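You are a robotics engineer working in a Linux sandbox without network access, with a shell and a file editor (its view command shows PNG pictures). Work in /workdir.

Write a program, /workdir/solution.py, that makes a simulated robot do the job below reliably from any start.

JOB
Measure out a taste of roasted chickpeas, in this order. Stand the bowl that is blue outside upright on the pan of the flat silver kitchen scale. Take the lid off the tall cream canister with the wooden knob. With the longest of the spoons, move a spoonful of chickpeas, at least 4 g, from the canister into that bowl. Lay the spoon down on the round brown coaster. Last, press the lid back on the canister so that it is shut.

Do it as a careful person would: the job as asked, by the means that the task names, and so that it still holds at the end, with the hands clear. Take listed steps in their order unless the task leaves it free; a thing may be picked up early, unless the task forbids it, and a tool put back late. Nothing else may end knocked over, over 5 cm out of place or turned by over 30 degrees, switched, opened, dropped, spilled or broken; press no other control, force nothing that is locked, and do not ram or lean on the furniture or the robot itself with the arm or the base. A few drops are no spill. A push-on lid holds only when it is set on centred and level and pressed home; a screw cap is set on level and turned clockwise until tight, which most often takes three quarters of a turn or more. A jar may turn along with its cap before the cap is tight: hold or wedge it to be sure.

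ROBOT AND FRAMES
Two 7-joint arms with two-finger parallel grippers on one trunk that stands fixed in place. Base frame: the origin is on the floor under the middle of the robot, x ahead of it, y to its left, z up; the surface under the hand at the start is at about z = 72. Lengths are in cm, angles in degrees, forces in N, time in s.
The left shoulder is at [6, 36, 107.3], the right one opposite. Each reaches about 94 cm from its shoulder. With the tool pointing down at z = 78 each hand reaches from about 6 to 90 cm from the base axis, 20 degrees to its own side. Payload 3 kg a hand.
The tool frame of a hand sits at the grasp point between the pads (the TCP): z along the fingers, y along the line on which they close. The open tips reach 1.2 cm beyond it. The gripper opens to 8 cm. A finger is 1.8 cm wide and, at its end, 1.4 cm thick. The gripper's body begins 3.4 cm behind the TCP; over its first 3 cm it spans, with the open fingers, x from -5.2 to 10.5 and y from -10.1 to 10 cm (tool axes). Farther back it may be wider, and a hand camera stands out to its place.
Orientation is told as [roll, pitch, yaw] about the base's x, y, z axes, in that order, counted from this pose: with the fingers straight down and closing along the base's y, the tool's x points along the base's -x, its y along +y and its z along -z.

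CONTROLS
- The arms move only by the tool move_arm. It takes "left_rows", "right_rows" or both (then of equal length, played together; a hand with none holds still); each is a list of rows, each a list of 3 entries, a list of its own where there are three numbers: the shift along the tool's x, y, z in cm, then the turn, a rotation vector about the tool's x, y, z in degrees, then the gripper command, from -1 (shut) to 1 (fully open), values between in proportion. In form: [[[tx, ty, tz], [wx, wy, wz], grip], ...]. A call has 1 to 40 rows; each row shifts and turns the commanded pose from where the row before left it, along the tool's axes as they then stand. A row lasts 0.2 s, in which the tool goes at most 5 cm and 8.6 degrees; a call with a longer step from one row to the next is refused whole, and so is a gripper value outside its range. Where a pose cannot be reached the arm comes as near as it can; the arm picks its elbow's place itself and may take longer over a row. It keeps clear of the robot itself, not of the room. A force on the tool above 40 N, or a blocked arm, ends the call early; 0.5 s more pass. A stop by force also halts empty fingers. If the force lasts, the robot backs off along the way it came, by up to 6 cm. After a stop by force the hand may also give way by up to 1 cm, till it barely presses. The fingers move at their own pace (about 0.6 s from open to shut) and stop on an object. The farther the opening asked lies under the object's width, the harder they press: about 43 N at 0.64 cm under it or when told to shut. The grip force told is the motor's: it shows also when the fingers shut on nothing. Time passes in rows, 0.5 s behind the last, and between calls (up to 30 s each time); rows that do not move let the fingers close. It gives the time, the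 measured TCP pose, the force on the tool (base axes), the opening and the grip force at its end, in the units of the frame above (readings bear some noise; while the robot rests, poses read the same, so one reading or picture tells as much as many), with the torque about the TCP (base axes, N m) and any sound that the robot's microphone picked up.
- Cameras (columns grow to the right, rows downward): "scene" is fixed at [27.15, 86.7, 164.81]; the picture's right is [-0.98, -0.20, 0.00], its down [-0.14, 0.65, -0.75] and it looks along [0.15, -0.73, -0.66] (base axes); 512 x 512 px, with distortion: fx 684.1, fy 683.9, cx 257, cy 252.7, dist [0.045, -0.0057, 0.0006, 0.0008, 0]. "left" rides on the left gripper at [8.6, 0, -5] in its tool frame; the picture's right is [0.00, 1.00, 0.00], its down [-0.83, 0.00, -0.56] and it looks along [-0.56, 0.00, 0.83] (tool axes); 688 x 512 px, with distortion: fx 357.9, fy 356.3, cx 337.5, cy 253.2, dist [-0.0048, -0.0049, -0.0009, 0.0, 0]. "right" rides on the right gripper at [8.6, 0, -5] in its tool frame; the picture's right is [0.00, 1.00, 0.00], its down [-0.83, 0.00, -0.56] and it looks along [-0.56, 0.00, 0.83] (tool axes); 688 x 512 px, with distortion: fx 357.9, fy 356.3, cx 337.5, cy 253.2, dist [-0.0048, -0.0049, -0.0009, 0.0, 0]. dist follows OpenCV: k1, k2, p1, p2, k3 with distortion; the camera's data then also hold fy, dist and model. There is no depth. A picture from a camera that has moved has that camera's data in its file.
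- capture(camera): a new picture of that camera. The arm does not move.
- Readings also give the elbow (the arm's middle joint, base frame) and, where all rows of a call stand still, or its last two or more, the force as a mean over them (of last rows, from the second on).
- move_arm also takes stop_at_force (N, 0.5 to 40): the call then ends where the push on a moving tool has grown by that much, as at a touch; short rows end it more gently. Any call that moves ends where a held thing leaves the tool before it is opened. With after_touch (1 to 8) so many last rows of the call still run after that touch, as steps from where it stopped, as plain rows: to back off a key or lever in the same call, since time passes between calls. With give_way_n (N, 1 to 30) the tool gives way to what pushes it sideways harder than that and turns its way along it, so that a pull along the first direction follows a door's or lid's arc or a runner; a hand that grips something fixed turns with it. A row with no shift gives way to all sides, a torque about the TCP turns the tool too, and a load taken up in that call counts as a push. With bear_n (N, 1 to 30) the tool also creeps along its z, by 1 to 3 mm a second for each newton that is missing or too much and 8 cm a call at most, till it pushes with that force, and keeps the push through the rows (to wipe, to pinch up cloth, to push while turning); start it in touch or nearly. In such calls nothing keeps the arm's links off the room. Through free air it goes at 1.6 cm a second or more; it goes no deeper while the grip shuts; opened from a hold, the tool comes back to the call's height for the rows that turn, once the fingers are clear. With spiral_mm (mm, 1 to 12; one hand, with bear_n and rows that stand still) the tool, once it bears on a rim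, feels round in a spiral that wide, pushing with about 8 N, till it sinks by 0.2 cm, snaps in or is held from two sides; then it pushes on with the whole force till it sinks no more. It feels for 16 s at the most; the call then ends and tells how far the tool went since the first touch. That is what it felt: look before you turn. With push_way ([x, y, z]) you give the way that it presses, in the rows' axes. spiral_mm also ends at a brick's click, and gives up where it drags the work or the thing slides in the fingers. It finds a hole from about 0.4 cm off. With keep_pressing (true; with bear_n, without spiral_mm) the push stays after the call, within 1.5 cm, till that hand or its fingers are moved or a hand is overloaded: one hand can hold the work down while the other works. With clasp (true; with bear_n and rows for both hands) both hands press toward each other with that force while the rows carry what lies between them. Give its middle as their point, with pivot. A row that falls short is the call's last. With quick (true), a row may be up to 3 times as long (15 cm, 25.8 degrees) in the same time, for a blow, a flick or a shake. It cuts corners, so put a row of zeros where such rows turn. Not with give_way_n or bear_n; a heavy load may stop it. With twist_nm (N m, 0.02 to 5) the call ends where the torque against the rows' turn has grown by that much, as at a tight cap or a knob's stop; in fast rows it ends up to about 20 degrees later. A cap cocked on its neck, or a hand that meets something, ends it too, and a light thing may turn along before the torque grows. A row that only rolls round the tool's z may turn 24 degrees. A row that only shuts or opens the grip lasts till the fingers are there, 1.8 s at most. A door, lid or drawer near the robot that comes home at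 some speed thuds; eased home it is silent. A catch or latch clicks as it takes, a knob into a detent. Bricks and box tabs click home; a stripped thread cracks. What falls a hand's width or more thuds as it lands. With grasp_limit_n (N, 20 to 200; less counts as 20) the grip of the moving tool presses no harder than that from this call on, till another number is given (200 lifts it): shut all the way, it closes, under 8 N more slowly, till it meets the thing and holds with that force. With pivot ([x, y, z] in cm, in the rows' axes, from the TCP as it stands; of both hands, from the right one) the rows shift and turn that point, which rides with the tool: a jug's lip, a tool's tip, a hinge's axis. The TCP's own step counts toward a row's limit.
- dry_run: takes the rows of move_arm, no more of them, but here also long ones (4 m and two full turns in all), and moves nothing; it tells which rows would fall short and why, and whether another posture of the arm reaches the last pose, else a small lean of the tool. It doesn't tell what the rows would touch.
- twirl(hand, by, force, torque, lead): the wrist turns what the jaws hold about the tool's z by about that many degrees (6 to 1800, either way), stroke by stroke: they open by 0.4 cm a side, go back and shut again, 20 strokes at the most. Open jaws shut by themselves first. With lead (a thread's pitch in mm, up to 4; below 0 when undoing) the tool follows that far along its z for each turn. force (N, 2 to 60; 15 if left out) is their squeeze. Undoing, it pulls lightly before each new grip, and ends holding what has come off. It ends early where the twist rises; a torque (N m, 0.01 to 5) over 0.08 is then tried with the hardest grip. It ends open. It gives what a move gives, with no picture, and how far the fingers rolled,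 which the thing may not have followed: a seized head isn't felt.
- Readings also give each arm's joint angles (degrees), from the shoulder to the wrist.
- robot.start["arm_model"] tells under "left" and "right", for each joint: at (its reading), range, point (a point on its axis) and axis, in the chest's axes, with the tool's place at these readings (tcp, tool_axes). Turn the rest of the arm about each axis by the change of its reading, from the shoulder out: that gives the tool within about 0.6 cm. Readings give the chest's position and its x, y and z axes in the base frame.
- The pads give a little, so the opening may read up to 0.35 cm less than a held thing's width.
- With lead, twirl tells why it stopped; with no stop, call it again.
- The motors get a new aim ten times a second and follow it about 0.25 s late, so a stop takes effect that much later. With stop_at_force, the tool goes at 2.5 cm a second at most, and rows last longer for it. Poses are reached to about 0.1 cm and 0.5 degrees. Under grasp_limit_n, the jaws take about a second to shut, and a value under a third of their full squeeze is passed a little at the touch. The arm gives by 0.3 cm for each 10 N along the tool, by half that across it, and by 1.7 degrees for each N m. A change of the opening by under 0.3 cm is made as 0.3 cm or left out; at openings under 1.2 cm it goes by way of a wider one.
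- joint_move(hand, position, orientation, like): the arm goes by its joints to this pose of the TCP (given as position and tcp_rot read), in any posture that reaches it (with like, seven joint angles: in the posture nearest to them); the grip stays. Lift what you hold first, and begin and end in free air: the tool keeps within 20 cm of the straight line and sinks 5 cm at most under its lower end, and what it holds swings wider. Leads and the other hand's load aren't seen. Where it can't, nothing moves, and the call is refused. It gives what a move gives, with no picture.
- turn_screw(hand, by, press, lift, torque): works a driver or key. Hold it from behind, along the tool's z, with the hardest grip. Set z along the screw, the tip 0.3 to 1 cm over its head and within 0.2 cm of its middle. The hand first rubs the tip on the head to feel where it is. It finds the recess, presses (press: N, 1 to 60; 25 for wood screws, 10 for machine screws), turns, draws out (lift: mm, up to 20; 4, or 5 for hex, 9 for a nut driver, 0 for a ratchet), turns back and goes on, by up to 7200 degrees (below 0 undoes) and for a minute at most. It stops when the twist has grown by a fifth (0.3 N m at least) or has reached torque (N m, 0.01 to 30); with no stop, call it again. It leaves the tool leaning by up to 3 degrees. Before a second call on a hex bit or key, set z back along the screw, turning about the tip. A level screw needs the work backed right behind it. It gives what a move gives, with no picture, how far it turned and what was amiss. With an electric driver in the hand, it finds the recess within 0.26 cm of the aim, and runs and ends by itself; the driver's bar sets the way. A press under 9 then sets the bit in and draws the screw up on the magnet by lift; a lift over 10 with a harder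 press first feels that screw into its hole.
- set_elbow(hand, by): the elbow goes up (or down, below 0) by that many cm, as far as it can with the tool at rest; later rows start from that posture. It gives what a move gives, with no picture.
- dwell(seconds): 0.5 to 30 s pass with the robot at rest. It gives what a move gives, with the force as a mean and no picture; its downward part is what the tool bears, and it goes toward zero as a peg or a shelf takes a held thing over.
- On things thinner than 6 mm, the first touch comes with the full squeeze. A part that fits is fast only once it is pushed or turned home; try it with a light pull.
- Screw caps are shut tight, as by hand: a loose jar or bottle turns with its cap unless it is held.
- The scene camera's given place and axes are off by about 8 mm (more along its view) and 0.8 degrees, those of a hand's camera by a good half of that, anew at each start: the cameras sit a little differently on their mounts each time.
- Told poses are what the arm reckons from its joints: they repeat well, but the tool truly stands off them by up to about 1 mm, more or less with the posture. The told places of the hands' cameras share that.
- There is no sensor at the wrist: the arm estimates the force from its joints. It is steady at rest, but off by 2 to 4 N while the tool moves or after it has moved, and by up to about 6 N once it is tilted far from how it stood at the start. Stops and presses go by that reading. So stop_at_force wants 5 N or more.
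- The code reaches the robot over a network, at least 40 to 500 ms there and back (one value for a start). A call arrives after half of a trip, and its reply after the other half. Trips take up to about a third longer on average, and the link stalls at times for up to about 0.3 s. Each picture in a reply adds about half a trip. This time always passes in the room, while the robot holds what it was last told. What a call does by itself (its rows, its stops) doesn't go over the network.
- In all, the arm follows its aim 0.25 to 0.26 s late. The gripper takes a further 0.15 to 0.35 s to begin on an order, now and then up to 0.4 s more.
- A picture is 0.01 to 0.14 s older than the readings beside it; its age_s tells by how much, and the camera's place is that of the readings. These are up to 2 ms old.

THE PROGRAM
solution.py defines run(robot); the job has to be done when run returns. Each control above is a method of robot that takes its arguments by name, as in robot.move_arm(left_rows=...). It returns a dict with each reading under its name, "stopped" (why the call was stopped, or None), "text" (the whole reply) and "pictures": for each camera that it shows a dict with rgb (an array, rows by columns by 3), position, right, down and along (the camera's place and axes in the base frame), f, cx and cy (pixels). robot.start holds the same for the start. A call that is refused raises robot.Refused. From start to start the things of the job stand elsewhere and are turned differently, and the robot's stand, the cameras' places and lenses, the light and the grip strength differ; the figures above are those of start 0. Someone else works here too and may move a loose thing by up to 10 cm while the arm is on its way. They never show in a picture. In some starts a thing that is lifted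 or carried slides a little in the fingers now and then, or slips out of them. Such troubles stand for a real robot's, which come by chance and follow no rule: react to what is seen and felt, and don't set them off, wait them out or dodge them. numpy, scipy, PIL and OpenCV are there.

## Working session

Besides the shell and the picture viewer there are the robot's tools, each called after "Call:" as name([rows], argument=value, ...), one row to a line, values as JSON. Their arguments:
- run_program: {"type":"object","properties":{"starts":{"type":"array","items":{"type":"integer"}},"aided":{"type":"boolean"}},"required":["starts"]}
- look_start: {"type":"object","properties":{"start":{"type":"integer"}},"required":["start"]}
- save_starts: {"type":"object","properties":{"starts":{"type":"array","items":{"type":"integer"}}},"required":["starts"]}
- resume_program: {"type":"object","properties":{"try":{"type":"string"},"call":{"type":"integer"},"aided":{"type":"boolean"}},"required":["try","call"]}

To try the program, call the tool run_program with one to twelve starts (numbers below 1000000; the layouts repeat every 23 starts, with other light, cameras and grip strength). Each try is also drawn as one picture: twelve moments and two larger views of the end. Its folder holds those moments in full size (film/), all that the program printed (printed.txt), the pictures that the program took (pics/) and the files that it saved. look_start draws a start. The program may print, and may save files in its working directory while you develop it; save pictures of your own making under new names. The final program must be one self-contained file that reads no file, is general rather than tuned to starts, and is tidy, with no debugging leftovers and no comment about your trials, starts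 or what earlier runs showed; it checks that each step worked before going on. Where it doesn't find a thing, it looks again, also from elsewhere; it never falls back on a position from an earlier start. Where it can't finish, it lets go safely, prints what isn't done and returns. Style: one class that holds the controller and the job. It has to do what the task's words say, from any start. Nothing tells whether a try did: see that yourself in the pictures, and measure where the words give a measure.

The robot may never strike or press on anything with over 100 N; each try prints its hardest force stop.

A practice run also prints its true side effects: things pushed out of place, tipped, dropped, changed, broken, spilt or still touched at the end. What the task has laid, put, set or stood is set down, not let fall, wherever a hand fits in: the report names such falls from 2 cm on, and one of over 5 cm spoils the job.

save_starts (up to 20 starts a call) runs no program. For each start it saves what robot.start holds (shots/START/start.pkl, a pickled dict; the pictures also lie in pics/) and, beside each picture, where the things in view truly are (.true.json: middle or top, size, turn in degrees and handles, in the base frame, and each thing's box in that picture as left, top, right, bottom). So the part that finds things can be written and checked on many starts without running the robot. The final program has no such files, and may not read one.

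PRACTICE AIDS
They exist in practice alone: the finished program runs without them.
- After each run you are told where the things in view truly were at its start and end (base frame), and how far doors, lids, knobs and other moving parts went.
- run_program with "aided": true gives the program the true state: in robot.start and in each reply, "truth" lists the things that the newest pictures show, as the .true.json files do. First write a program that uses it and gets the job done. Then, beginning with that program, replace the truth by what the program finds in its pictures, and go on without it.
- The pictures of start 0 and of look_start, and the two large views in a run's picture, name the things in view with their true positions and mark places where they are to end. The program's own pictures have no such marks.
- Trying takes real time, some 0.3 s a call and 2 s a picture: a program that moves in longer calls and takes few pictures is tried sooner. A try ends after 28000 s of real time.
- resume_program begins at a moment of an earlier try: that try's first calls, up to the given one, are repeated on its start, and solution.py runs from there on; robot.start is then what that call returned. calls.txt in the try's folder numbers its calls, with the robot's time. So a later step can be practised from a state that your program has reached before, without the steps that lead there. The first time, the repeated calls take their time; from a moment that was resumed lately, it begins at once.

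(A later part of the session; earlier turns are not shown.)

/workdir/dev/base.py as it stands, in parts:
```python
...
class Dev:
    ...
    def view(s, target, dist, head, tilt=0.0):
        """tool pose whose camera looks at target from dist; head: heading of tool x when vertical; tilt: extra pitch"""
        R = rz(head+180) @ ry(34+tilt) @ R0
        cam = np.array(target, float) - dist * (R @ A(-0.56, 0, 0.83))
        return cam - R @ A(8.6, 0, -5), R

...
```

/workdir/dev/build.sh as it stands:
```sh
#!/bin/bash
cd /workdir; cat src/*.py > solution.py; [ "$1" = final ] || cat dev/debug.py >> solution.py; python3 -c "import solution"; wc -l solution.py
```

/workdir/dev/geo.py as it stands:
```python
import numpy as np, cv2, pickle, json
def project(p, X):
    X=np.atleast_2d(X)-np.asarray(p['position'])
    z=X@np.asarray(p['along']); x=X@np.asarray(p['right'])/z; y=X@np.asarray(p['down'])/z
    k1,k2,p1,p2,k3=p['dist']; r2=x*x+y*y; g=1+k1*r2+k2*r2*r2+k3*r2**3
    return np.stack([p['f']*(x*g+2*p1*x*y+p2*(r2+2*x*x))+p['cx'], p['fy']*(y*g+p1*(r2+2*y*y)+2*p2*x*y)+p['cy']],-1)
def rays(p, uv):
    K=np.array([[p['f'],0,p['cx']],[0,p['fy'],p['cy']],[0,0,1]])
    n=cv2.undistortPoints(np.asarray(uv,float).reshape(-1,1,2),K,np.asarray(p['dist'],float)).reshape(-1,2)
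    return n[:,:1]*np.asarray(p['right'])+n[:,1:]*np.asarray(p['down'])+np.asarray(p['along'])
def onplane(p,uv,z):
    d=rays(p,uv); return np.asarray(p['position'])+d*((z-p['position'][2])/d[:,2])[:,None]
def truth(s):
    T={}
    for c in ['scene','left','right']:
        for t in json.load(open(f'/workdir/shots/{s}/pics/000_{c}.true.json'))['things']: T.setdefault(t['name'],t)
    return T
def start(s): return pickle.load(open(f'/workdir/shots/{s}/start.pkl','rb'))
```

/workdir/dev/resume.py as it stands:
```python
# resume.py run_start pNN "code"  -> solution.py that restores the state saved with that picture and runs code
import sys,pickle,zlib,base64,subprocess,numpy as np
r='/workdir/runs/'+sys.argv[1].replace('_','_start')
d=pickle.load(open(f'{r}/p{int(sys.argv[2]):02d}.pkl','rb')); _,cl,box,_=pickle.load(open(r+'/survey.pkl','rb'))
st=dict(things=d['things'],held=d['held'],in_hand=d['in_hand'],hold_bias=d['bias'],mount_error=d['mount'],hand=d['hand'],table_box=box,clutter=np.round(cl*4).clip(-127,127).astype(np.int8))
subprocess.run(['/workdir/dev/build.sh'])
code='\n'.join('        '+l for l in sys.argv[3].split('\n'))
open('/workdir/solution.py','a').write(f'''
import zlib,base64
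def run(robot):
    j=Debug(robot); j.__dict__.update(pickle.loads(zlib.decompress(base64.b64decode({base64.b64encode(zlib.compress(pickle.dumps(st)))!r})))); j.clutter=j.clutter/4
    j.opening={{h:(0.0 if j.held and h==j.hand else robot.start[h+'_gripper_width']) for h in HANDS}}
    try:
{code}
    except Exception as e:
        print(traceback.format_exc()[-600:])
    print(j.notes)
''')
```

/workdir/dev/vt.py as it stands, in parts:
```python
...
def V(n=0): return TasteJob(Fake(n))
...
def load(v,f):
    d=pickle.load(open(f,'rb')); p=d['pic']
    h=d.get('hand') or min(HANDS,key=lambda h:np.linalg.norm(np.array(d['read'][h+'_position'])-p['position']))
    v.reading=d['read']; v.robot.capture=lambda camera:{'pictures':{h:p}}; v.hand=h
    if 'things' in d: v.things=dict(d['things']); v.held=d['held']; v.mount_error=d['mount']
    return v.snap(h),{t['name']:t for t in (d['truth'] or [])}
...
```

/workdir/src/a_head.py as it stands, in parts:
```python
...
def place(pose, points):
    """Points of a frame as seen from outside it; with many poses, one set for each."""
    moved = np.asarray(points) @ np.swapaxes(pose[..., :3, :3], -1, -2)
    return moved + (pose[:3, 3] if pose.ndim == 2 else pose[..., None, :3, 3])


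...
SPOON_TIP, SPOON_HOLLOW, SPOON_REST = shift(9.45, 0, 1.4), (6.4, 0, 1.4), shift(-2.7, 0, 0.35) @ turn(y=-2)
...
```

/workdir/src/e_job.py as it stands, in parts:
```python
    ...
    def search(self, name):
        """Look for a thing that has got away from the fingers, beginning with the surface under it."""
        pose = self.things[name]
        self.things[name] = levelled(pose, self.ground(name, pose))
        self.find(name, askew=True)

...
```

```bash
cd /workdir && cat dev/lg.sh; grep -n 'STEP\|ERROR' runs/033_start141/log.txt | cut -c1-200; echo; grep -n 'STEP\|ERROR' runs/033_start126/log.txt | cut -c1-200
```

```text
#!/bin/bash
# lg.sh run_start from to [width]
awk -v a=$2 -v b=$3 '{n=substr($1,2)+0; if(n>=a&&n<=b)print}' /workdir/runs/${1/_/_start}/log.txt | tr -d ",'" | sed -E 's/q \[[-0-9 ]*\] tw=[-0-9]*//; s/\{stop_at_force: ([0-9.]*)\}/S\1/; s/the force on the tool changed.*/FORCE/; s/  +/ /g' | cut -c1-${4:-150}
1:[0 0s] STEP survey
6:[9 9s] STEP stand_bowl
47:[50 73s] STEP open_canister
67:[69 107s] STEP serve
110:[116 201s] STEP rest_spoon
112:[118 208s] ERROR the spoon slipped out of the fingers ['rest_spoon:1339', 'hover:1119', 'carry:1109', 'travel:392', 'go:335', 'move:331', 'play:305', 'send:1453', 'send:295']
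146:[151 276s] STEP stand_bowl
147:[151 276s] STEP shut_canister
159:[163 295s] ERROR the lid slipped out of the fingers ['shut_canister:1349', 'hover:1119', 'carry:1109', 'travel:392', 'go:335', 'move:331', 'play:305', 'send:1453', 'send:295']
184:[187 335s] STEP withdraw

1:[0 0s] STEP survey
6:[9 8s] STEP stand_bowl
47:[50 70s] STEP open_canister
67:[69 102s] STEP serve
101:[104 175s] STEP rest_spoon
106:[109 188s] ERROR the left hand has no room ['rest_spoon:1339', 'hover:1118', '<lambda>:1340', 'best_heading:1113', 'roomiest:491']
129:[131 228s] ERROR the left hand has no room ['rest_spoon:1339', 'hover:1118', '<lambda>:1340', 'best_heading:1113', 'roomiest:491']
158:[159 277s] STEP stand_bowl
159:[159 277s] STEP shut_canister
178:[178 310s] STEP withdraw
```

```bash
cd /workdir && dev/build.sh final && dev/lg.sh 033_141 84 132 170
```

```text
1418 solution.py
[84 142s] hold p26 spoon [0.77/140 0.98/192] [ 0.22 -0.05 0.18] [-0. -8.7 0.5] err=[0.21 -0.08 0.25] tilt=1/3 yaw=-0
[85 142s] look p27 canister True [0.53/84 0.56/89] moved=0.12 err=[0.13 -0.12 0.05] tilt=0/0
[87 145s] mv l 2 [62.07 -7.32 88.27] d=0.17/0.2 F [0.8 1.5 0.4] w 0.99 
[88 145s] hold p28 spoon [0.89/172 0.95/185] [-0.09 0.03 -0.01] [-0. 0.1 0.3] err=[0.2 -0.08 0.12] tilt=8/6 yaw=-0
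[89 145s] look p29 canister True [0.73/139] moved=0.01 err=[0.13 -0.13 0.05] tilt=0/0
[90 147s] mv l 1 [61.92 -7.49 88.35] d=0.14/0.3 F [2.1 2.1 1.0] w 0.99 
[91 150s] mv l 11 [64.64 -4.85 98.95] d=0.11/0.5 F [-0.7 0.6 -0.6] w 0.99 
[92 153s] mv l 14 S7.0 [64.72 -4.58 92.75] d=0.11/0.3 F [-0.6 1.7 0.5] w 0.99 
[93 157s] mv l 15 S10 [65.97 -3.36 88.52] d=0.07/0.2 F [0.0 1.2 -0.4] w 0.99 
[94 164s] mv l 32 S10 [62.06 -7.43 87.92] d=0.08/0.2 F [-0.2 1.0 0.5] w 0.99 
[95 164s] hold p30 spoon [0.70/136 0.93/185] [ 0.19 -0.01 0.27] [ -0.1 -21.4 -0.3] err=[0.13 -0.02 0.37] tilt=13/19 yaw=-0
[96 168s] mv l 11 [61.76 -7.71 87.78] d=0.09/0.4 F [0.7 1.3 0.1] w 1.01 
[98 176s] mv l 32 [38.47 -15.62 84.93] d=0.07/0.2 F [2.6 2.8 0.6] w 0.99 
[99 176s] hold p31 spoon [0.32/63 0.77/98] [ 0.29 -0.04 0.4 ] [ -0.1 -29.1 -0.3] err=[-0.05 -0.17 0.23] tilt=21/24 yaw=-0
[100 176s] look p32 bowl True [0.71/220] moved=0.26 err=[0.1 -0.11 0.0] tilt=0/0
[102 180s] mv l 9 [38.34 -15.83 84.66] d=0.02/0.2 F [1.7 4.5 0.0] w 0.99 
[103 180s] hold p33 spoon [0.66/84 0.78/99] [0.01 0.06 0.01] [ 0. -0.2 -0.2] err=[-0.15 -0.13 0.19] tilt=8/6 yaw=-0
[104 180s] look p34 bowl True [0.65/120 0.65/121] moved=0.02 err=[0.08 -0.11 0.0] tilt=0/0
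[106 182s] mv l 1 [38.33 -15.83 84.64] d=0.05/0.2 F [1.6 4.5 0.2] w 0.99 
[107 182s] hold p35 spoon [0.77/97 0.77/98] [-0. 0. 0.] [ 0. 0. -0.] err=[-0.16 -0.13 0.16] tilt=8/6 yaw=-0
[108 182s] look p36 bowl True [0.66/123 0.66/123] moved=0.00 err=[0.08 -0.11 0.0] tilt=0/0
[109 184s] mv l 1 [38.21 -15.87 84.65] d=0.09/0.2 F [2.1 4.2 0.3] w 0.99 
[110 193s] mv l 33 S7.0 [47.82 -15.8 91.29] d=0.08/0.2 F [-0.6 0.4 -1.1] w 0.99 
[111 195s] mv l 4 [47.86 -15.85 91.17] d=0.06/0.2 F [0.6 1.2 1.4] w 0.99 
[112 196s] mv l 3 [47.87 -15.84 91.16] d=0.02/0.1 F [0.5 1.3 1.3] w 0.99 
[113 197s] mv l 3 [47.87 -15.84 98.17] d=0.01/0.1 F [0.0 0.4 -0.1] w 0.99 
[115 201s] mv l 11 [31.38 -12.06 92.05] d=0.14/0.4 F [-0.6 0.8 1.1] w 0.99 
[116 201s] look p37 scale True [1.00/86] moved=0.02 err=[0.13 -0.11 0.0] tilt=0/0
[116 201s] display p37 344.0
[116 201s] STEP rest_spoon
[118 208s] mv l 36 [74.06 13.22 91.54] d=11.30/5.9 F [1.2 0.9 -0.2] w 0.0 row 27 (left hand): the held thing left the tool; the commanded pose i
[118 208s] ERROR the spoon slipped out of the fingers [rest_spoon:1339 hover:1119 carry:1109 travel:392 go:335 move:331 play:305 send:1453 send:295]
[118 208s] RECOVER 
[119 210s] mv l 3 [74.08 13.24 91.53] d=0.03/0.1 F [0.7 1.2 -1.2] w 2.59 
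[120 211s] mv l 6 [74.03 13.2 99.52] d=0.06/0.0 F [1.0 0.8 0.5] w 2.59 
[121 211s] look p38 spoon True [0.27/33 0.68/38 0.70/37 0.72/73] moved=8.22 err=[-0.02 -0.01 0.0] tilt=0/17 yaw=-0
[121 211s] DRAG left [6.4 0. 1.4] [-5.8 -1.6]
[122 220s] mv l 16 [75.03 13.41 86.4] d=0.06/0.3 F [-0.6 0.5 0.4] w 0.0 
[123 225s] mv l 21 S7.0 [74.99 13.39 76.36] d=0.04/0.4 F [-0.5 0.6 1.2] w 0.0 
[124 229s] mv l 17 S6 [74.96 13.36 73.94] d=1.54/0.4 F [1.0 0.9 1.8] w 0.0 row 13 (left hand): FORCE
[125 230s] mv l 7 S6 [74.99 13.33 73.93] d=1.53/0.5 F [0.6 1.2 1.6] w 0.0 row 3 (left hand): FORCE
[126 234s] mv l 16 {bear_n: 5} [69.16 11.91 73.92] d=0.14/0.2 F [0.5 1.8 4.9] w 0.0 
[127 237s] mv l 9 [69.09 11.89 86.54] d=0.39/0.2 F [1.1 2.2 -0.8] w 0.0 
[129 239s] mv l 5 [62.18 12.49 94.26] d=0.11/0.1 F [-0.4 -0.3 0.5] w 0.0 
[130 239s] look p39 spoon True [0.24/36 0.81/38 0.86/20 0.90/127] moved=5.74 err=[0.08 0.03 0.0] tilt=0/4 yaw=0
[131 246s] mv l 11 [58.53 11.72 86.44] d=0.10/0.3 F [0.5 -1.0 0.0] w 2.59 
[132 246s] look p40 spoon True [0.93/187] moved=0.13 err=[0.0 -0.07 0.0] tilt=0/4 yaw=0
```

View /workdir/runs/033_start141/film.png

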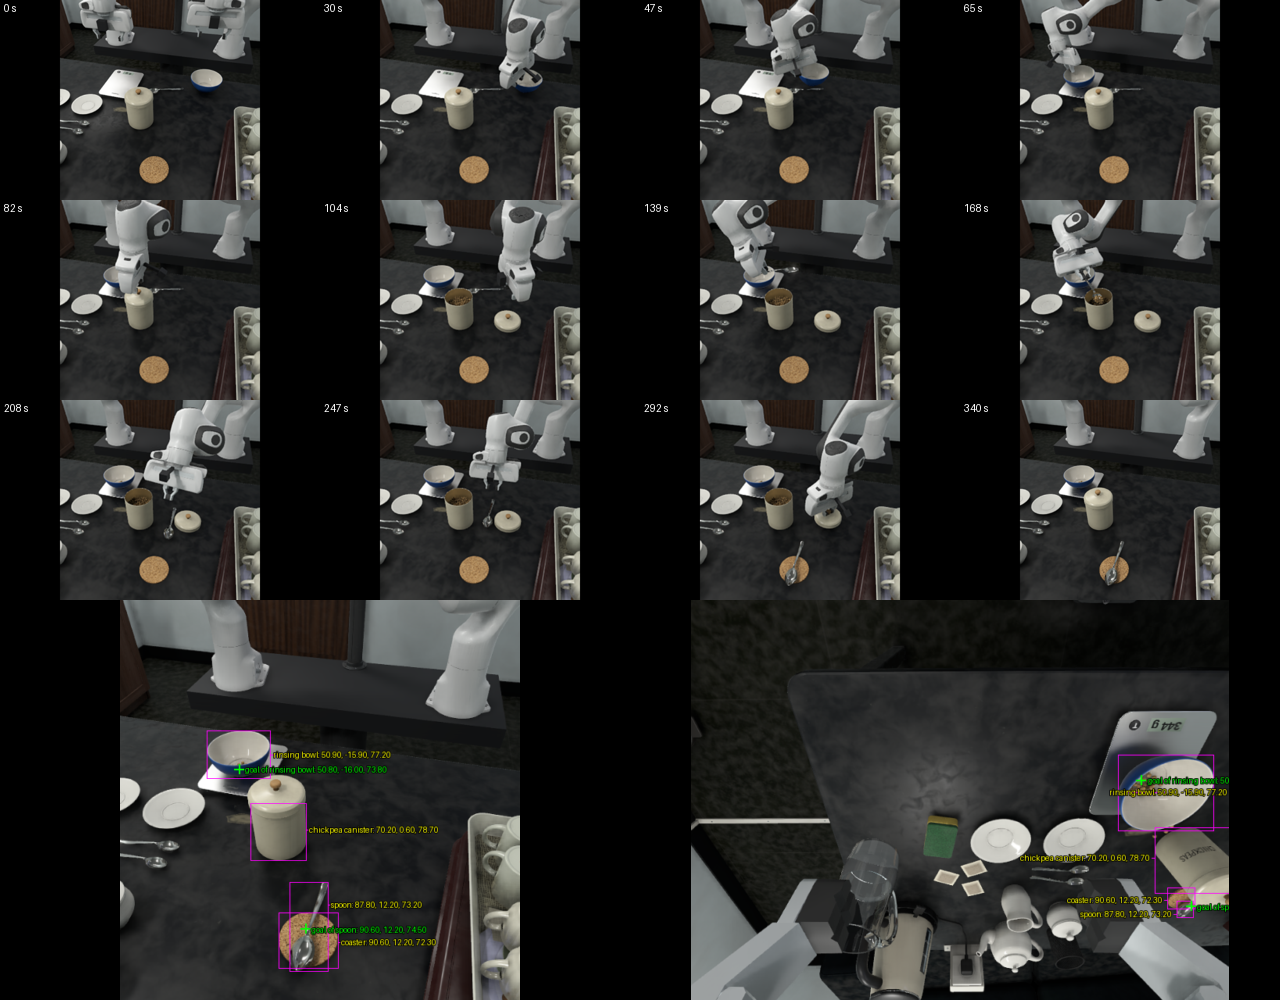

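```bash
cd /workdir/dev && python3 - <<'EOF'
import pickle,cv2,numpy as np
ims=[]
for p in (30,31,33,37,38,59):
    d=pickle.load(open(f'/workdir/runs/033_start141/p{p:02d}.pkl','rb')); im=d['pic']['rgb'][...,::-1].copy()
    cv2.putText(im,f'p{p}',(5,20),0,0.7,(0,255,255),2); ims.append(im)
cv2.imwrite('m0.png',np.vstack([np.hstack(ims[i:i+2]) for i in (0,2,4)]))
EOF
cd /workdir; dev/lg.sh 033_126 100 160 150 | grep -v ' mv '
```

```text
[104 175s] look p31 scale True [1.00/64] moved=0.22 err=[0.15 -0.0 0.0] tilt=0/0
[104 175s] display p31 344.0
[104 175s] STEP rest_spoon
[108 188s] hold p32 spoon [0.79/143 0.91/178] [0.38 0.09 0.2 ] [ 0. -12.8 0. ] err=[0.01 -0.43 -0.91] tilt=11/2 yaw=0
[109 188s] look p33 coaster True [1.00/115] moved=0.17 err=[-0.11 -0.02 0.0] tilt=0/0
[109 188s] ERROR the left hand has no room [rest_spoon:1339 hover:1118 <lambda>:1340 best_heading:1113 roomiest:491]
[109 188s] RECOVER 
[112 197s] hold p34 spoon [0.84/166 0.90/175] [ 0. 0. -0.] [ 0. 0. -0.] err=[-0.6 -0.22 -0.93] tilt=0/13 yaw=1
[116 206s] look p35 spoon True [0.97/183] moved=0.37 err=[-0.12 0.12 0.0] tilt=0/0 yaw=-0
[118 207s] look p36 spoon True [0.96/197] moved=0.03 err=[-0.15 0.13 0.0] tilt=0/0 yaw=-0
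[121 212s] look p37 spoon True [1.00/271] moved=0.06 err=[-0.21 0.17 0.0] tilt=0/0 yaw=-0
[125 218s] grasp p38 spoon True [0.98/180 0.99/181] err=[-0.11 0.07 0.0] tilt=0/1 yaw=-1 in_hand [3.7 0.1 3.07] bias [0.05 0. 0.23] [-0. -2.3 -0.1]
[127 220s] hold p39 spoon [0.97/179 0.99/181] [ 0. -0. 0.] [ 0. -0. -0.] err=[-0.21 0.08 -0.04] tilt=0/1 yaw=0
[130 228s] hold p40 spoon [0.78/142 0.90/175] [ 0.33 -0.05 0.14] [ 0.1 -8.7 0.7] err=[-0.04 -0.47 -0.22] tilt=6/4 yaw=0
[131 228s] look p41 coaster True [1.00/114] moved=0.01 err=[-0.1 -0.01 0.0] tilt=0/0
[131 228s] ERROR the left hand has no room [rest_spoon:1339 hover:1118 <lambda>:1340 best_heading:1113 roomiest:491]
[131 228s] RECOVER 
[134 238s] hold p42 spoon [0.59/116 0.97/191] [-0.22 0.08 -0.03] [ 0. -1.3 0.8] err=[-0.24 0.22 -0.08] tilt=1/2 yaw=0
[138 246s] look p43 spoon True [0.97/186] moved=0.15 err=[-0.06 0.23 0.0] tilt=0/0 yaw=0
[140 247s] look p44 spoon True [0.98/196] moved=0.02 err=[-0.04 0.21 0.0] tilt=0/0 yaw=0
[143 252s] look p45 spoon True [0.96/263] moved=0.07 err=[-0.09 0.26 0.0] tilt=0/0 yaw=0
[147 258s] grasp p46 spoon True [0.98/180 0.98/182] err=[-0.09 0.06 0.0] tilt=0/2 yaw=-2 in_hand [3.69 0.09 3.02] bias [ 0.06 -0. 0.2 ] [-0.1 -1.8 0.1
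[149 260s] hold p47 spoon [0.95/175 0.99/181] [ 0. -0. 0.] [-0. -0. 0.] err=[-0.19 0.17 -0.02] tilt=0/2 yaw=-0
[152 268s] hold p48 spoon [0.86/156 0.92/177] [ 0. -0. 0.] [-0. -0. 0.] err=[-0.16 -0.34 0.05] tilt=2/3 yaw=1
[153 268s] look p49 coaster True [1.00/115] moved=0.01 err=[-0.11 0.0 0.0] tilt=0/0
[158 277s] look p50 spoon True [0.83/166] moved=0.11 err=[-0.1 -0.18 0.05] tilt=0/3 yaw=0
[159 277s] look p51 coaster True [1.00/106] moved=0.05 err=[-0.06 -0.02 0.0] tilt=0/0
[159 277s] STEP stand_bowl
[159 277s] STEP shut_canister
```

View /workdir/dev/m0.png

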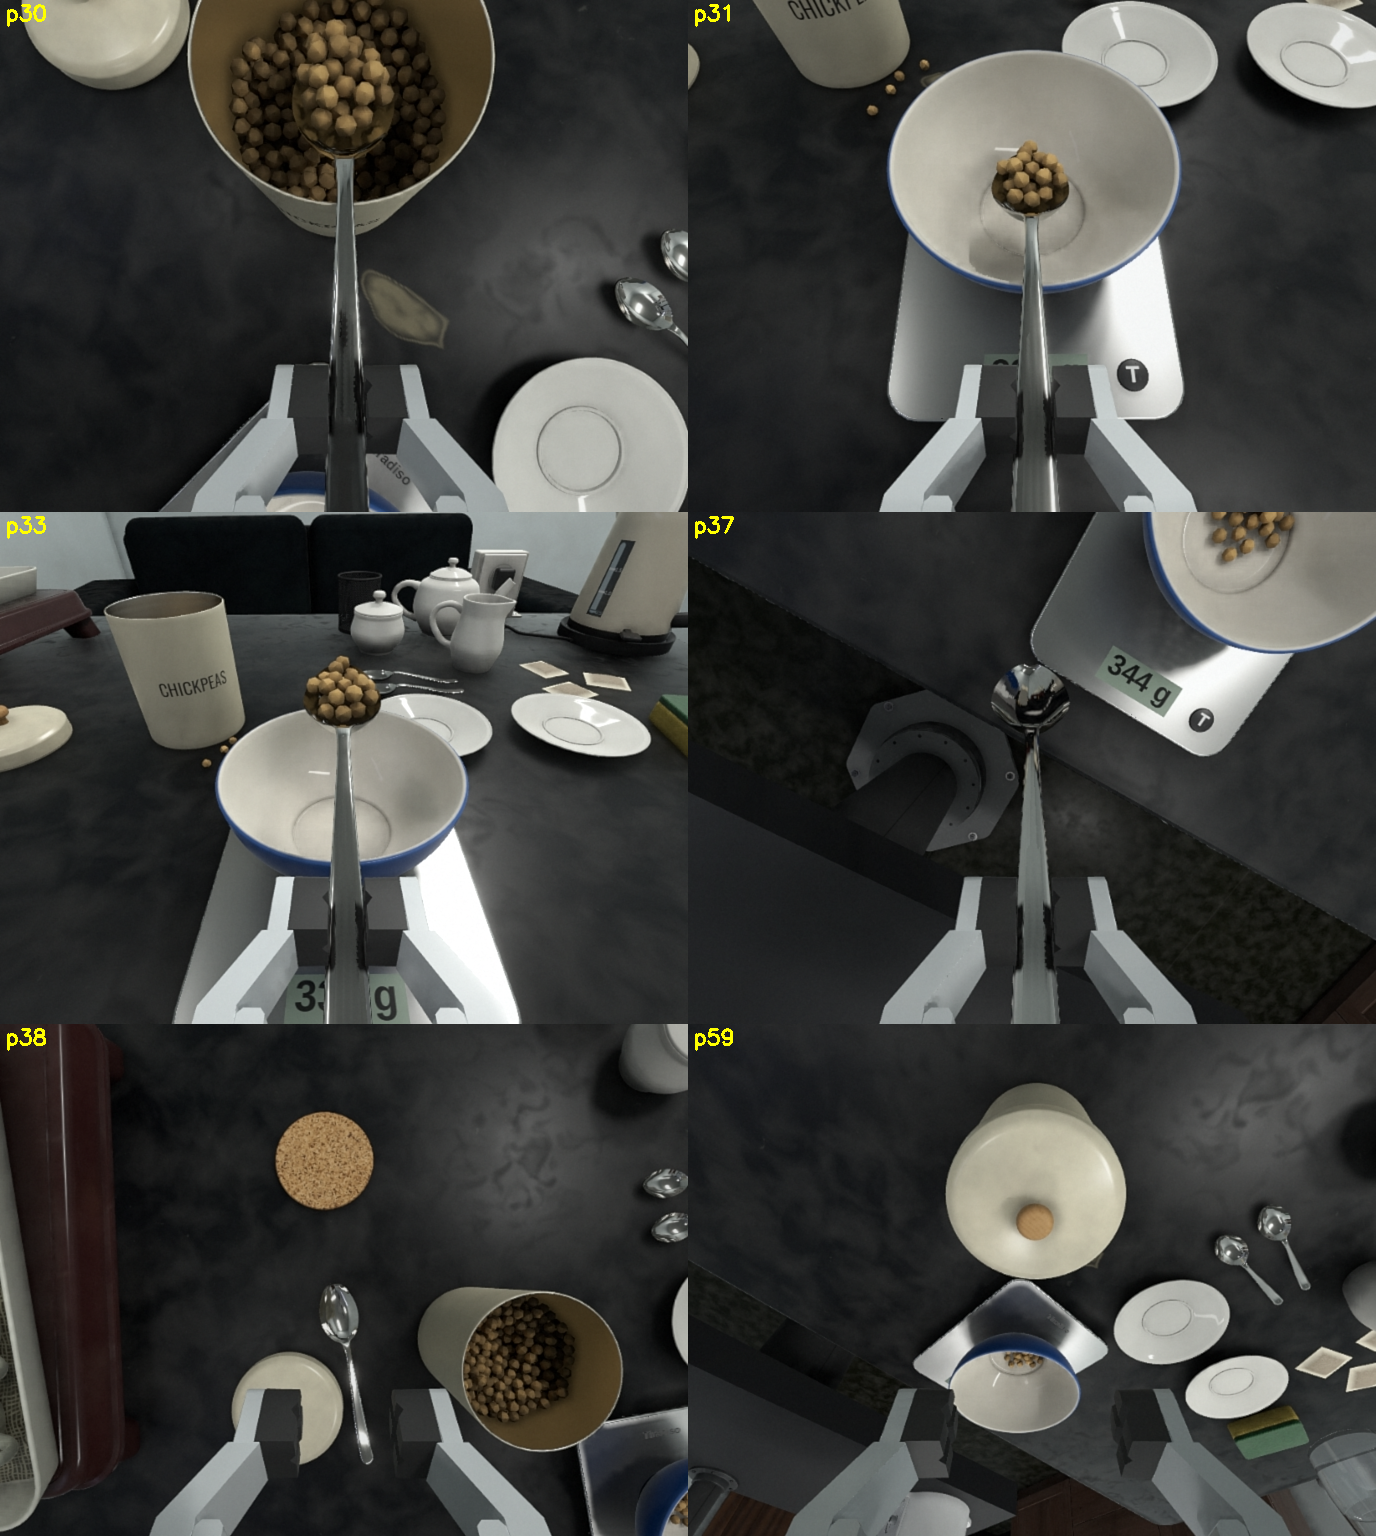

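```bash
cd /workdir/dev && cat > t40.py <<'EOF'
import glob,re,os
rows=[]
for f in sorted(glob.glob('/workdir/runs/*/log.txt')):
    run=f.split('/')[-2]
    if int(run[:3])<int(os.environ.get('FROM',14)): continue
    L=open(f).read().split('\n'); out=[]
    for i,l in enumerate(L):
        if ' hold ' in l and 'spoon' in l and i and "stop_at_force': 10" in L[i-1]:
            def ang(s): return float(re.findall(r'\[([^\]]*)\]',s)[3].split()[1])
            a=[ang(l)]; t=[re.search(r'tilt=(\S+)',l).group(1) if 'tilt=' in l else '']; g=None; slip=''
            for m in L[i+1:]:
                if ' hold ' in m and 'spoon' in m and len(a)<2: a.append(ang(m)); t.append(re.search(r'tilt=(\S+)',m).group(1) if 'tilt=' in m else '')
                if 'ERROR' in m: slip=m[m.index('ERROR')+6:][:20]; break
                if ' display ' in m and 'nan' not in m: g=float(m.split()[-1])-333; break
            rows.append((run,a,t,g,slip))
for r in rows:
    if abs(r[1][-1])>6 or r[4] or abs(r[1][0])>12: print(*r)
print(len(rows), sorted(int(r[3]) for r in rows if r[3] is not None))
EOF
python3 t40.py
```

```text
015_start60 [-0.0, -7.3] ['8/1', '1/1'] 10.0 
015_start66 [-10.6, 0.0] ['2/5', '8/8'] None the spoon met someth
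017_start70 [-30.1, 8.2] ['22/4', '16/23'] 13.0 
017_start71 [-12.9, -0.0] ['5/9', '8/4'] 10.0 
025_start113 [-17.9] ['10/18'] None the spoon slipped ou
025_start116 [-30.7, -18.3] ['23/21', '10/10'] 8.0 
025_start117 [-15.1, -0.0] ['7/10', '8/3'] 8.0 
027_start73 [-24.4] ['16/22'] None 
028_start73 [-12.4] ['5/1'] None 
029_start73 [0.0] ['8/6'] None the spoon slipped ou
031_start73 [-24.7] ['17/23'] None the spoon slipped ou
031_start73 [-21.1, -0.0] ['14/11', '45/49'] 10.0 
033_start135 [-6.6] ['1/16'] None the spoon slipped ou
033_start141 [-21.4, -29.1] ['13/19', '21/24'] 11.0 
033_start142 [-28.2, -23.1] ['20/18', '15/15'] 25.0 
033_start143 [-22.1] ['14/16'] None the spoon slipped ou
033_start143 [-17.6, -12.6] ['9/14', '5/6'] 6.0 
53 [0, 5, 5, 6, 6, 7, 7, 7, 8, 8, 8, 8, 8, 8, 9, 9, 10, 10, 10, 10, 10, 10, 10, 10, 10, 10, 10, 11, 11, 11, 12, 12, 12, 12, 12, 12, 13, 13, 13, 13, 13, 14, 16, 19, 25]
```

```bash
cd /workdir && dev/lg.sh 033_142 60 95 130 | grep -v ' mv '
```

```text
[60 86s] hold p19 lid [0.74/120 0.77/123] [-0. 0. 0.] [-0. -0. 0.] err=[-0.22 0.1 0.06] tilt=0/0
[64 94s] look p20 lid True [1.00/176] moved=0.14 err=[-0.16 0.09 0.0] tilt=0/0
[67 97s] look p21 canister True [0.74/212] moved=0.22 err=[-0.14 -0.16 0.05] tilt=0/0
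[67 97s] fill p21 4.6
[67 97s] STEP serve
[69 100s] look p22 spoon True [0.90/178] moved=0.35 err=[-0.04 -0.22 0.0] tilt=0/0 yaw=0
[72 105s] look p23 spoon True [0.99/300] moved=0.15 err=[0.01 -0.36 0.0] tilt=0/0 yaw=0
[76 111s] grasp p24 spoon True [0.98/187 0.97/187] err=[-0.09 -0.16 0.0] tilt=0/1 yaw=-2 in_hand [2.53 0.15 3.56] bias [0.02 0. 0.
[78 112s] hold p25 spoon [0.96/186 0.98/189] [-0. 0. 0.] [-0. 0. 0.] err=[0.07 -0.27 0.05] tilt=0/1 yaw=-0
[81 118s] hold p26 spoon [0.40/88 0.87/174] [0.21 0.15 0.02] [-0. 2.9 0.3] err=[-0.34 -0.25 0.29] tilt=11/8 yaw=-0
[82 118s] look p27 canister True [0.89/183] moved=0.21 err=[-0.34 -0.12 0.05] tilt=0/0
[88 136s] hold p28 spoon [0.57/115 0.87/167] [0.2 0. 0.34] [ 0.2 -28.2 0.7] err=[-0.29 -0.29 -0.07] tilt=20/18 yaw=-0
[92 148s] hold p29 spoon [0.39/75 0.76/98] [0.22 0.03 0.3 ] [ -0. -23.1 -0.2] err=[-0.43 -0.14 0.09] tilt=15/15 yaw=1
[93 148s] look p30 bowl True [0.61/186 0.61/187] moved=0.15 err=[-0.36 -0.14 0.0] tilt=0/0
```

```bash
cd /workdir && python3 dev/resume.py 033_142 21 "j.fill=4.6; j.empty_grams=333
for k in range(4):
    j.spoonfuls=0
    if not j.attempt(lambda: j.take_spoon(True)): break
    if not j.attempt(j.scoop): break
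    base=levelled(j.things['spoon'],TABLE); base[:2,3]=j.things['canister'][:2,3]; first=j.n+1; j.check_hold()
    for a in (16,22,28,34):
        j.lead_spoon(base@tip_path(CANISTER_HEIGHT,(2,0.3,a),(2.5,-4,-8)),0.5,3.0); j.check_hold()
    print(k,first,j.n)
    j.lead_spoon(base@tip_path(CANISTER_HEIGHT,(2,0.3,30),(2.5,2,65),(2.5,-4,-8)),0.8,5.0); j.laden=False; j.check_hold()"
```

```text
1503 solution.py
```

Call:
resume_program(try="033_start142", call=67, aided=true)

```text
start 142: the program ran to its end; ended at 347 s after 112 calls; force stops 0; side effects: spoon was let fall 3 cm into its place; picture: runs/034_start142/film.png
truly, at the start (base frame, cm): rinsing bowl middle [51.8, 9.2, 75.4], turned -4.0 degrees; kitchen scale pan top [55.8, -26.0, 73.8], turned -90.0 degrees; chickpea canister middle [78.2, -12.6, 78.7], turned 170.0 degrees; spoon middle [50.6, -9.4, 72.9], turned 22.0 degrees; coaster middle [86.9, 9.1, 72.3], turned 16.0 degrees; kitchen scale tare button middle [45.4, -31.5, 73.9], slid to -0.0 (shut 0.0, open 0.2); kitchen scale middle [54.0, -26.0, 72.9], turned -90.0 degrees; mug middle [76.4, 33.2, 84.4], turned -114.0 degrees; mug middle [83.3, 32.5, 84.4], turned -128.0 degrees; paper napkin middle [77.5, 44.9, 81.2], its own corners [[70.7, 51.6, 83.7], [70.4, 38.0, 83.4], [85.4, 38.1, 80.8], [85.4, 51.7, 80.8]], 100% lying open; paper napkin middle [77.5, 44.9, 81.0], its own corners [[70.7, 51.7, 83.5], [70.4, 38.1, 83.2], [85.4, 38.2, 80.7], [85.4, 51.8, 80.7]], 98% lying open; paper napkin middle [77.5, 44.9, 80.9], its own corners [[70.6, 51.6, 83.3], [70.4, 38.1, 83.1], [85.4, 38.1, 80.6], [85.4, 51.7, 80.6]], 100% lying open; paper napkin middle [77.5, 44.9, 80.8], its own corners [[70.6, 51.7,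 83.2], [70.4, 38.1, 82.9], [85.4, 38.2, 80.5], [85.4, 51.8, 80.5]], 97% lying open; saucer middle [72.5, -35.5, 72.9], turned -90.0 degrees; lid middle [78.2, -12.6, 86.3], turned 170.0 degrees; tea cup middle [92.2, 33.1, 83.6], turned -97.0 degrees
truly, at the end (base frame, cm): rinsing bowl middle [55.7, -27.5, 77.2], turned -19.0 degrees; kitchen scale pan top [55.8, -26.0, 73.8], turned -90.0 degrees; chickpea canister middle [77.9, -12.4, 78.7], turned 170.0 degrees; spoon middle [72.5, -12.3, 85.6], turned -3.0 degrees; coaster middle [86.9, 9.1, 72.3], turned 16.0 degrees; lid middle [51.6, 6.8, 74.2], turned -160.0 degrees; kitchen scale middle [54.0, -26.0, 72.9], turned -90.0 degrees; saucer middle [72.5, -35.5, 72.9], turned -90.0 degrees; teaspoon middle [83.0, -36.0, 72.7], turned 93.0 degrees; mug middle [76.4, 33.2, 84.4], turned -114.0 degrees; mug middle [83.3, 32.5, 84.4], turned -128.0 degrees; teaspoon middle [87.0, -36.0, 72.7], turned 86.0 degrees; sugar bowl lid middle [100.0, -32.5, 79.6], turned -90.0 degrees; tea cup middle [92.2, 33.1, 83.6], turned -97.0 degrees; kitchen scale tare button middle [45.4, -31.5, 73.9], slid to -0.0 (shut 0.0, open 0.2); sugar bowl middle [100.0, -32.5, 75.2], turned -90.0 degrees
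truly, parts that move: kitchen scale tare button slides from 0 (shut) to 2 (open) mm: -0 at the start, -0 to -0 on the way, -0 at the end
0 8 12
1 23 27
2 38 42
  File "solution.py", line 331, in move
    return self.play({self.hand: self.route(self.hand, goals, step, spin, pivot)}, **options)
           ~~~~~~~~~^^^^^^^^^^^^^^^^^^^^^^^^^^^^^^^^^^^^^^^^^^^^^^^^^^^^^^^^^^^^^^^^^^^^^^^^^
  File "solution.py", line 305, in play
    self.send(piece, **options)
    ~~~~~~~~~^^^^^^^^^^^^^^^^^^
  File "solution.py", line 1453, in send
    try: super().send(paths,**o)
         ~~~~~~~~~~~~^^^^^^^^^^^
  File "solution.py", line 295, in send
    raise RuntimeError(f"the {self.lost} slipped out of the fingers")
RuntimeError: the spoon slipped out of the fingers

[]
```

```bash
cd /workdir/dev && cat > t41.py <<'EOF'
import pickle,cv2,sys,numpy as np
from vt import *
run=sys.argv[1]; rows=[]
for spec in sys.argv[2:]:
    a,b=map(int,spec.split('-')); ims=[]
    for p in range(a,b+1):
        v=V(); view,T=load(v,f'/workdir/runs/{run}/p{p:02d}.pkl')
        c=v.project(view,place(v.things['spoon'],[SPOON_HOLLOW]))[0]; k=1.6
        im=cv2.warpAffine(view['picture']['rgb'][...,::-1].copy(),np.array([[k,0,110-k*c[0]],[0,k,110-k*c[1]]]),(220,220),flags=cv2.INTER_CUBIC)
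        cv2.putText(im,f"p{p} {T['spoon']['tilt'] if 'spoon' in T else ''}",(5,15),0,0.5,(0,255,255),1); ims.append(im)
    rows.append(np.hstack(ims))
cv2.imwrite('m0.png',np.vstack(rows))
EOF
python3 t41.py 034_start142 8-12 23-27 38-42; cd ..; dev/lg.sh 034_142 0 120 140 | grep 'hold\|ERROR\|left the' | cut -c1-120
```

```text
[11 113s] hold p04 spoon [0.99/191 0.99/192] [-0. 0. -0.] [ 0. -0. -0.] err=[0.05 -0.37 -0.01] tilt=0/1 yaw=0
[14 118s] hold p05 spoon [0.53/105 0.89/178] [0.2 0.1 0.02] [-0. 2.6 0.3] err=[-0.27 -0.33 0.24] tilt=11/8 yaw=-0
[21 137s] hold p07 spoon [0.54/109 0.88/165] [0.14 0.03 0.33] [ 0.3 -27.5 1.4] err=[-0.34 -0.25 -0.04] tilt=19/19 yaw=0
[23 141s] hold p08 spoon [0.43/82 0.91/115] [0.19 0.04 0.29] [ -0.2 -23.1 -0.9] err=[-0.43 -0.11 0.09] tilt=15/15 yaw=-0
[25 144s] hold p09 spoon [0.79/102 0.85/106] [-0. 0. 0.] [-0. -0. 0.] err=[-0.43 -0.16 0.03] tilt=8/8 yaw=0
[27 150s] hold p10 spoon [0.78/100 0.82/108] [-0. 0. 0.] [-0. -0. 0.] err=[-0.39 -0.22 -0.01] tilt=8/8 yaw=0
[29 156s] hold p11 spoon [0.84/109 0.84/114] [-0. 0. 0.] [-0. -0. 0.] err=[-0.45 -0.15 -0.03] tilt=8/8 yaw=0
[31 163s] hold p12 spoon [0.85/110 0.82/109] [-0. 0. 0.] [-0. -0. 0.] err=[-0.39 -0.13 -0.02] tilt=8/8 yaw=0
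[33 170s] hold p13 spoon [0.75/97 0.78/97] [-0. 0. 0.] [-0. -0. 0.] err=[-0.44 -0.07 -0.01] tilt=8/8 yaw=-0
[35 175s] hold p14 spoon [0.79/102 0.95/118] [-0.02 -0.05 0.02] [-0. -0.5 -0.9] err=[-0.14 -0.35 0.08] tilt=46/46 yaw=0
[51 204s] hold p19 spoon [0.89/173 0.94/181] [ 0. -0. 0.] [-0. -0. 0.] err=[0.23 -0.52 0.0] tilt=0/0 yaw=1
[54 208s] hold p20 spoon [0.82/158 0.90/173] [-0.03 -0.01 0.01] [-0. 0.9 0.6] err=[-0.14 -0.44 0.05] tilt=9/8 yaw=1
[61 226s] hold p22 spoon [0.44/91 0.88/161] [0.13 0.04 0.27] [ 0.6 -23.9 3. ] err=[-0.26 -0.35 0.05] tilt=16/17 yaw=-0
[63 230s] hold p23 spoon [0.52/98 0.88/92] [ 0.32 -0.08 0.43] [ 0.1 -32.1 0.3] err=[-0.4 -0.16 -0.48] tilt=24/17 yaw=-1
[65 234s] hold p24 spoon [0.73/76 0.85/96] [-0.02 -0.03 -0.04] [ 0. 4. -1.2] err=[-0.18 -0.31 -0.16] tilt=12/15 yaw=-1
[67 240s] hold p25 spoon [0.58/67 0.81/101] [-0.01 0.08 -0.03] [ 0.1 4.1 -1.6] err=[-0.31 -0.28 0.28] tilt=12/11 yaw=-0
[69 246s] hold p26 spoon [0.84/107 0.79/101] [0. 0. 0.] [ 0. -0. 0.] err=[-0.27 -0.31 0.15] tilt=8/8 yaw=0
[71 253s] hold p27 spoon [0.80/102 0.82/102] [0. 0. 0.] [ 0. -0. 0.] err=[-0.25 -0.27 0.19] tilt=8/7 yaw=-1
[73 260s] hold p28 spoon [0.71/88 0.74/98] [0. 0. 0.] [ 0. -0. 0.] err=[-0.25 -0.3 0.28] tilt=8/8 yaw=-0
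[75 265s] hold p29 spoon [0.74/92 0.93/119] [ 0.01 -0.04 0.01] [-0. 0.7 -1.1] err=[0.15 -0.49 0.21] tilt=45/47 yaw=-1
[91 294s] hold p34 spoon [0.83/157 0.87/167] [-0. -0. 0.] [0. 0. 0.] err=[0.12 -0.52 -0.05] tilt=0/3 yaw=1
[94 298s] hold p35 spoon [0.78/149 0.86/150] [-0.12 0.01 0.01] [-0. 0.9 0.7] err=[-0.23 -0.34 0.11] tilt=9/8 yaw=0
[101 318s] hold p37 spoon [0.68/132 0.83/153] [ 0.28 -0.06 0.36] [ -0.2 -28. -0.7] err=[-0.19 -0.33 -0.11] tilt=20/20 ya
[103 322s] hold p38 spoon [0.46/84 0.87/92] [ 0.22 -0.01 0.36] [ -0.2 -28.3 -0.7] err=[-0.41 -0.17 -0.48] tilt=21/19 yaw
[105 326s] hold p39 spoon [0.69/73 0.81/91] [ 0. -0.04 -0.03] [ 0. 3.9 -0.4] err=[-0.31 -0.4 -0.16] tilt=12/20 yaw=-3
[107 331s] hold p40 spoon [0.65/74 0.74/94] [-0.05 -0. -0.03] [ 0.1 4.1 -1.7] err=[-0.38 -0.25 0.18] tilt=12/19 yaw=-3
[109 338s] hold p41 spoon [0.75/97 0.76/95] [-0. 0. 0.] [ 0. 0. -0.] err=[-0.4 -0.28 0.19] tilt=8/18 yaw=-3
[111 345s] hold p42 spoon [0.76/97 0.75/95] [-0. 0. 0.] [ 0. 0. -0.] err=[-0.42 -0.31 0.14] tilt=8/19 yaw=-3
[112 347s] mv r 31 [72.6 -3.19 92.38] d=5.05/38.2 F [-0.5 -0.5 0.4] w 0.0 row 9 (right hand): the held thing left the to
```

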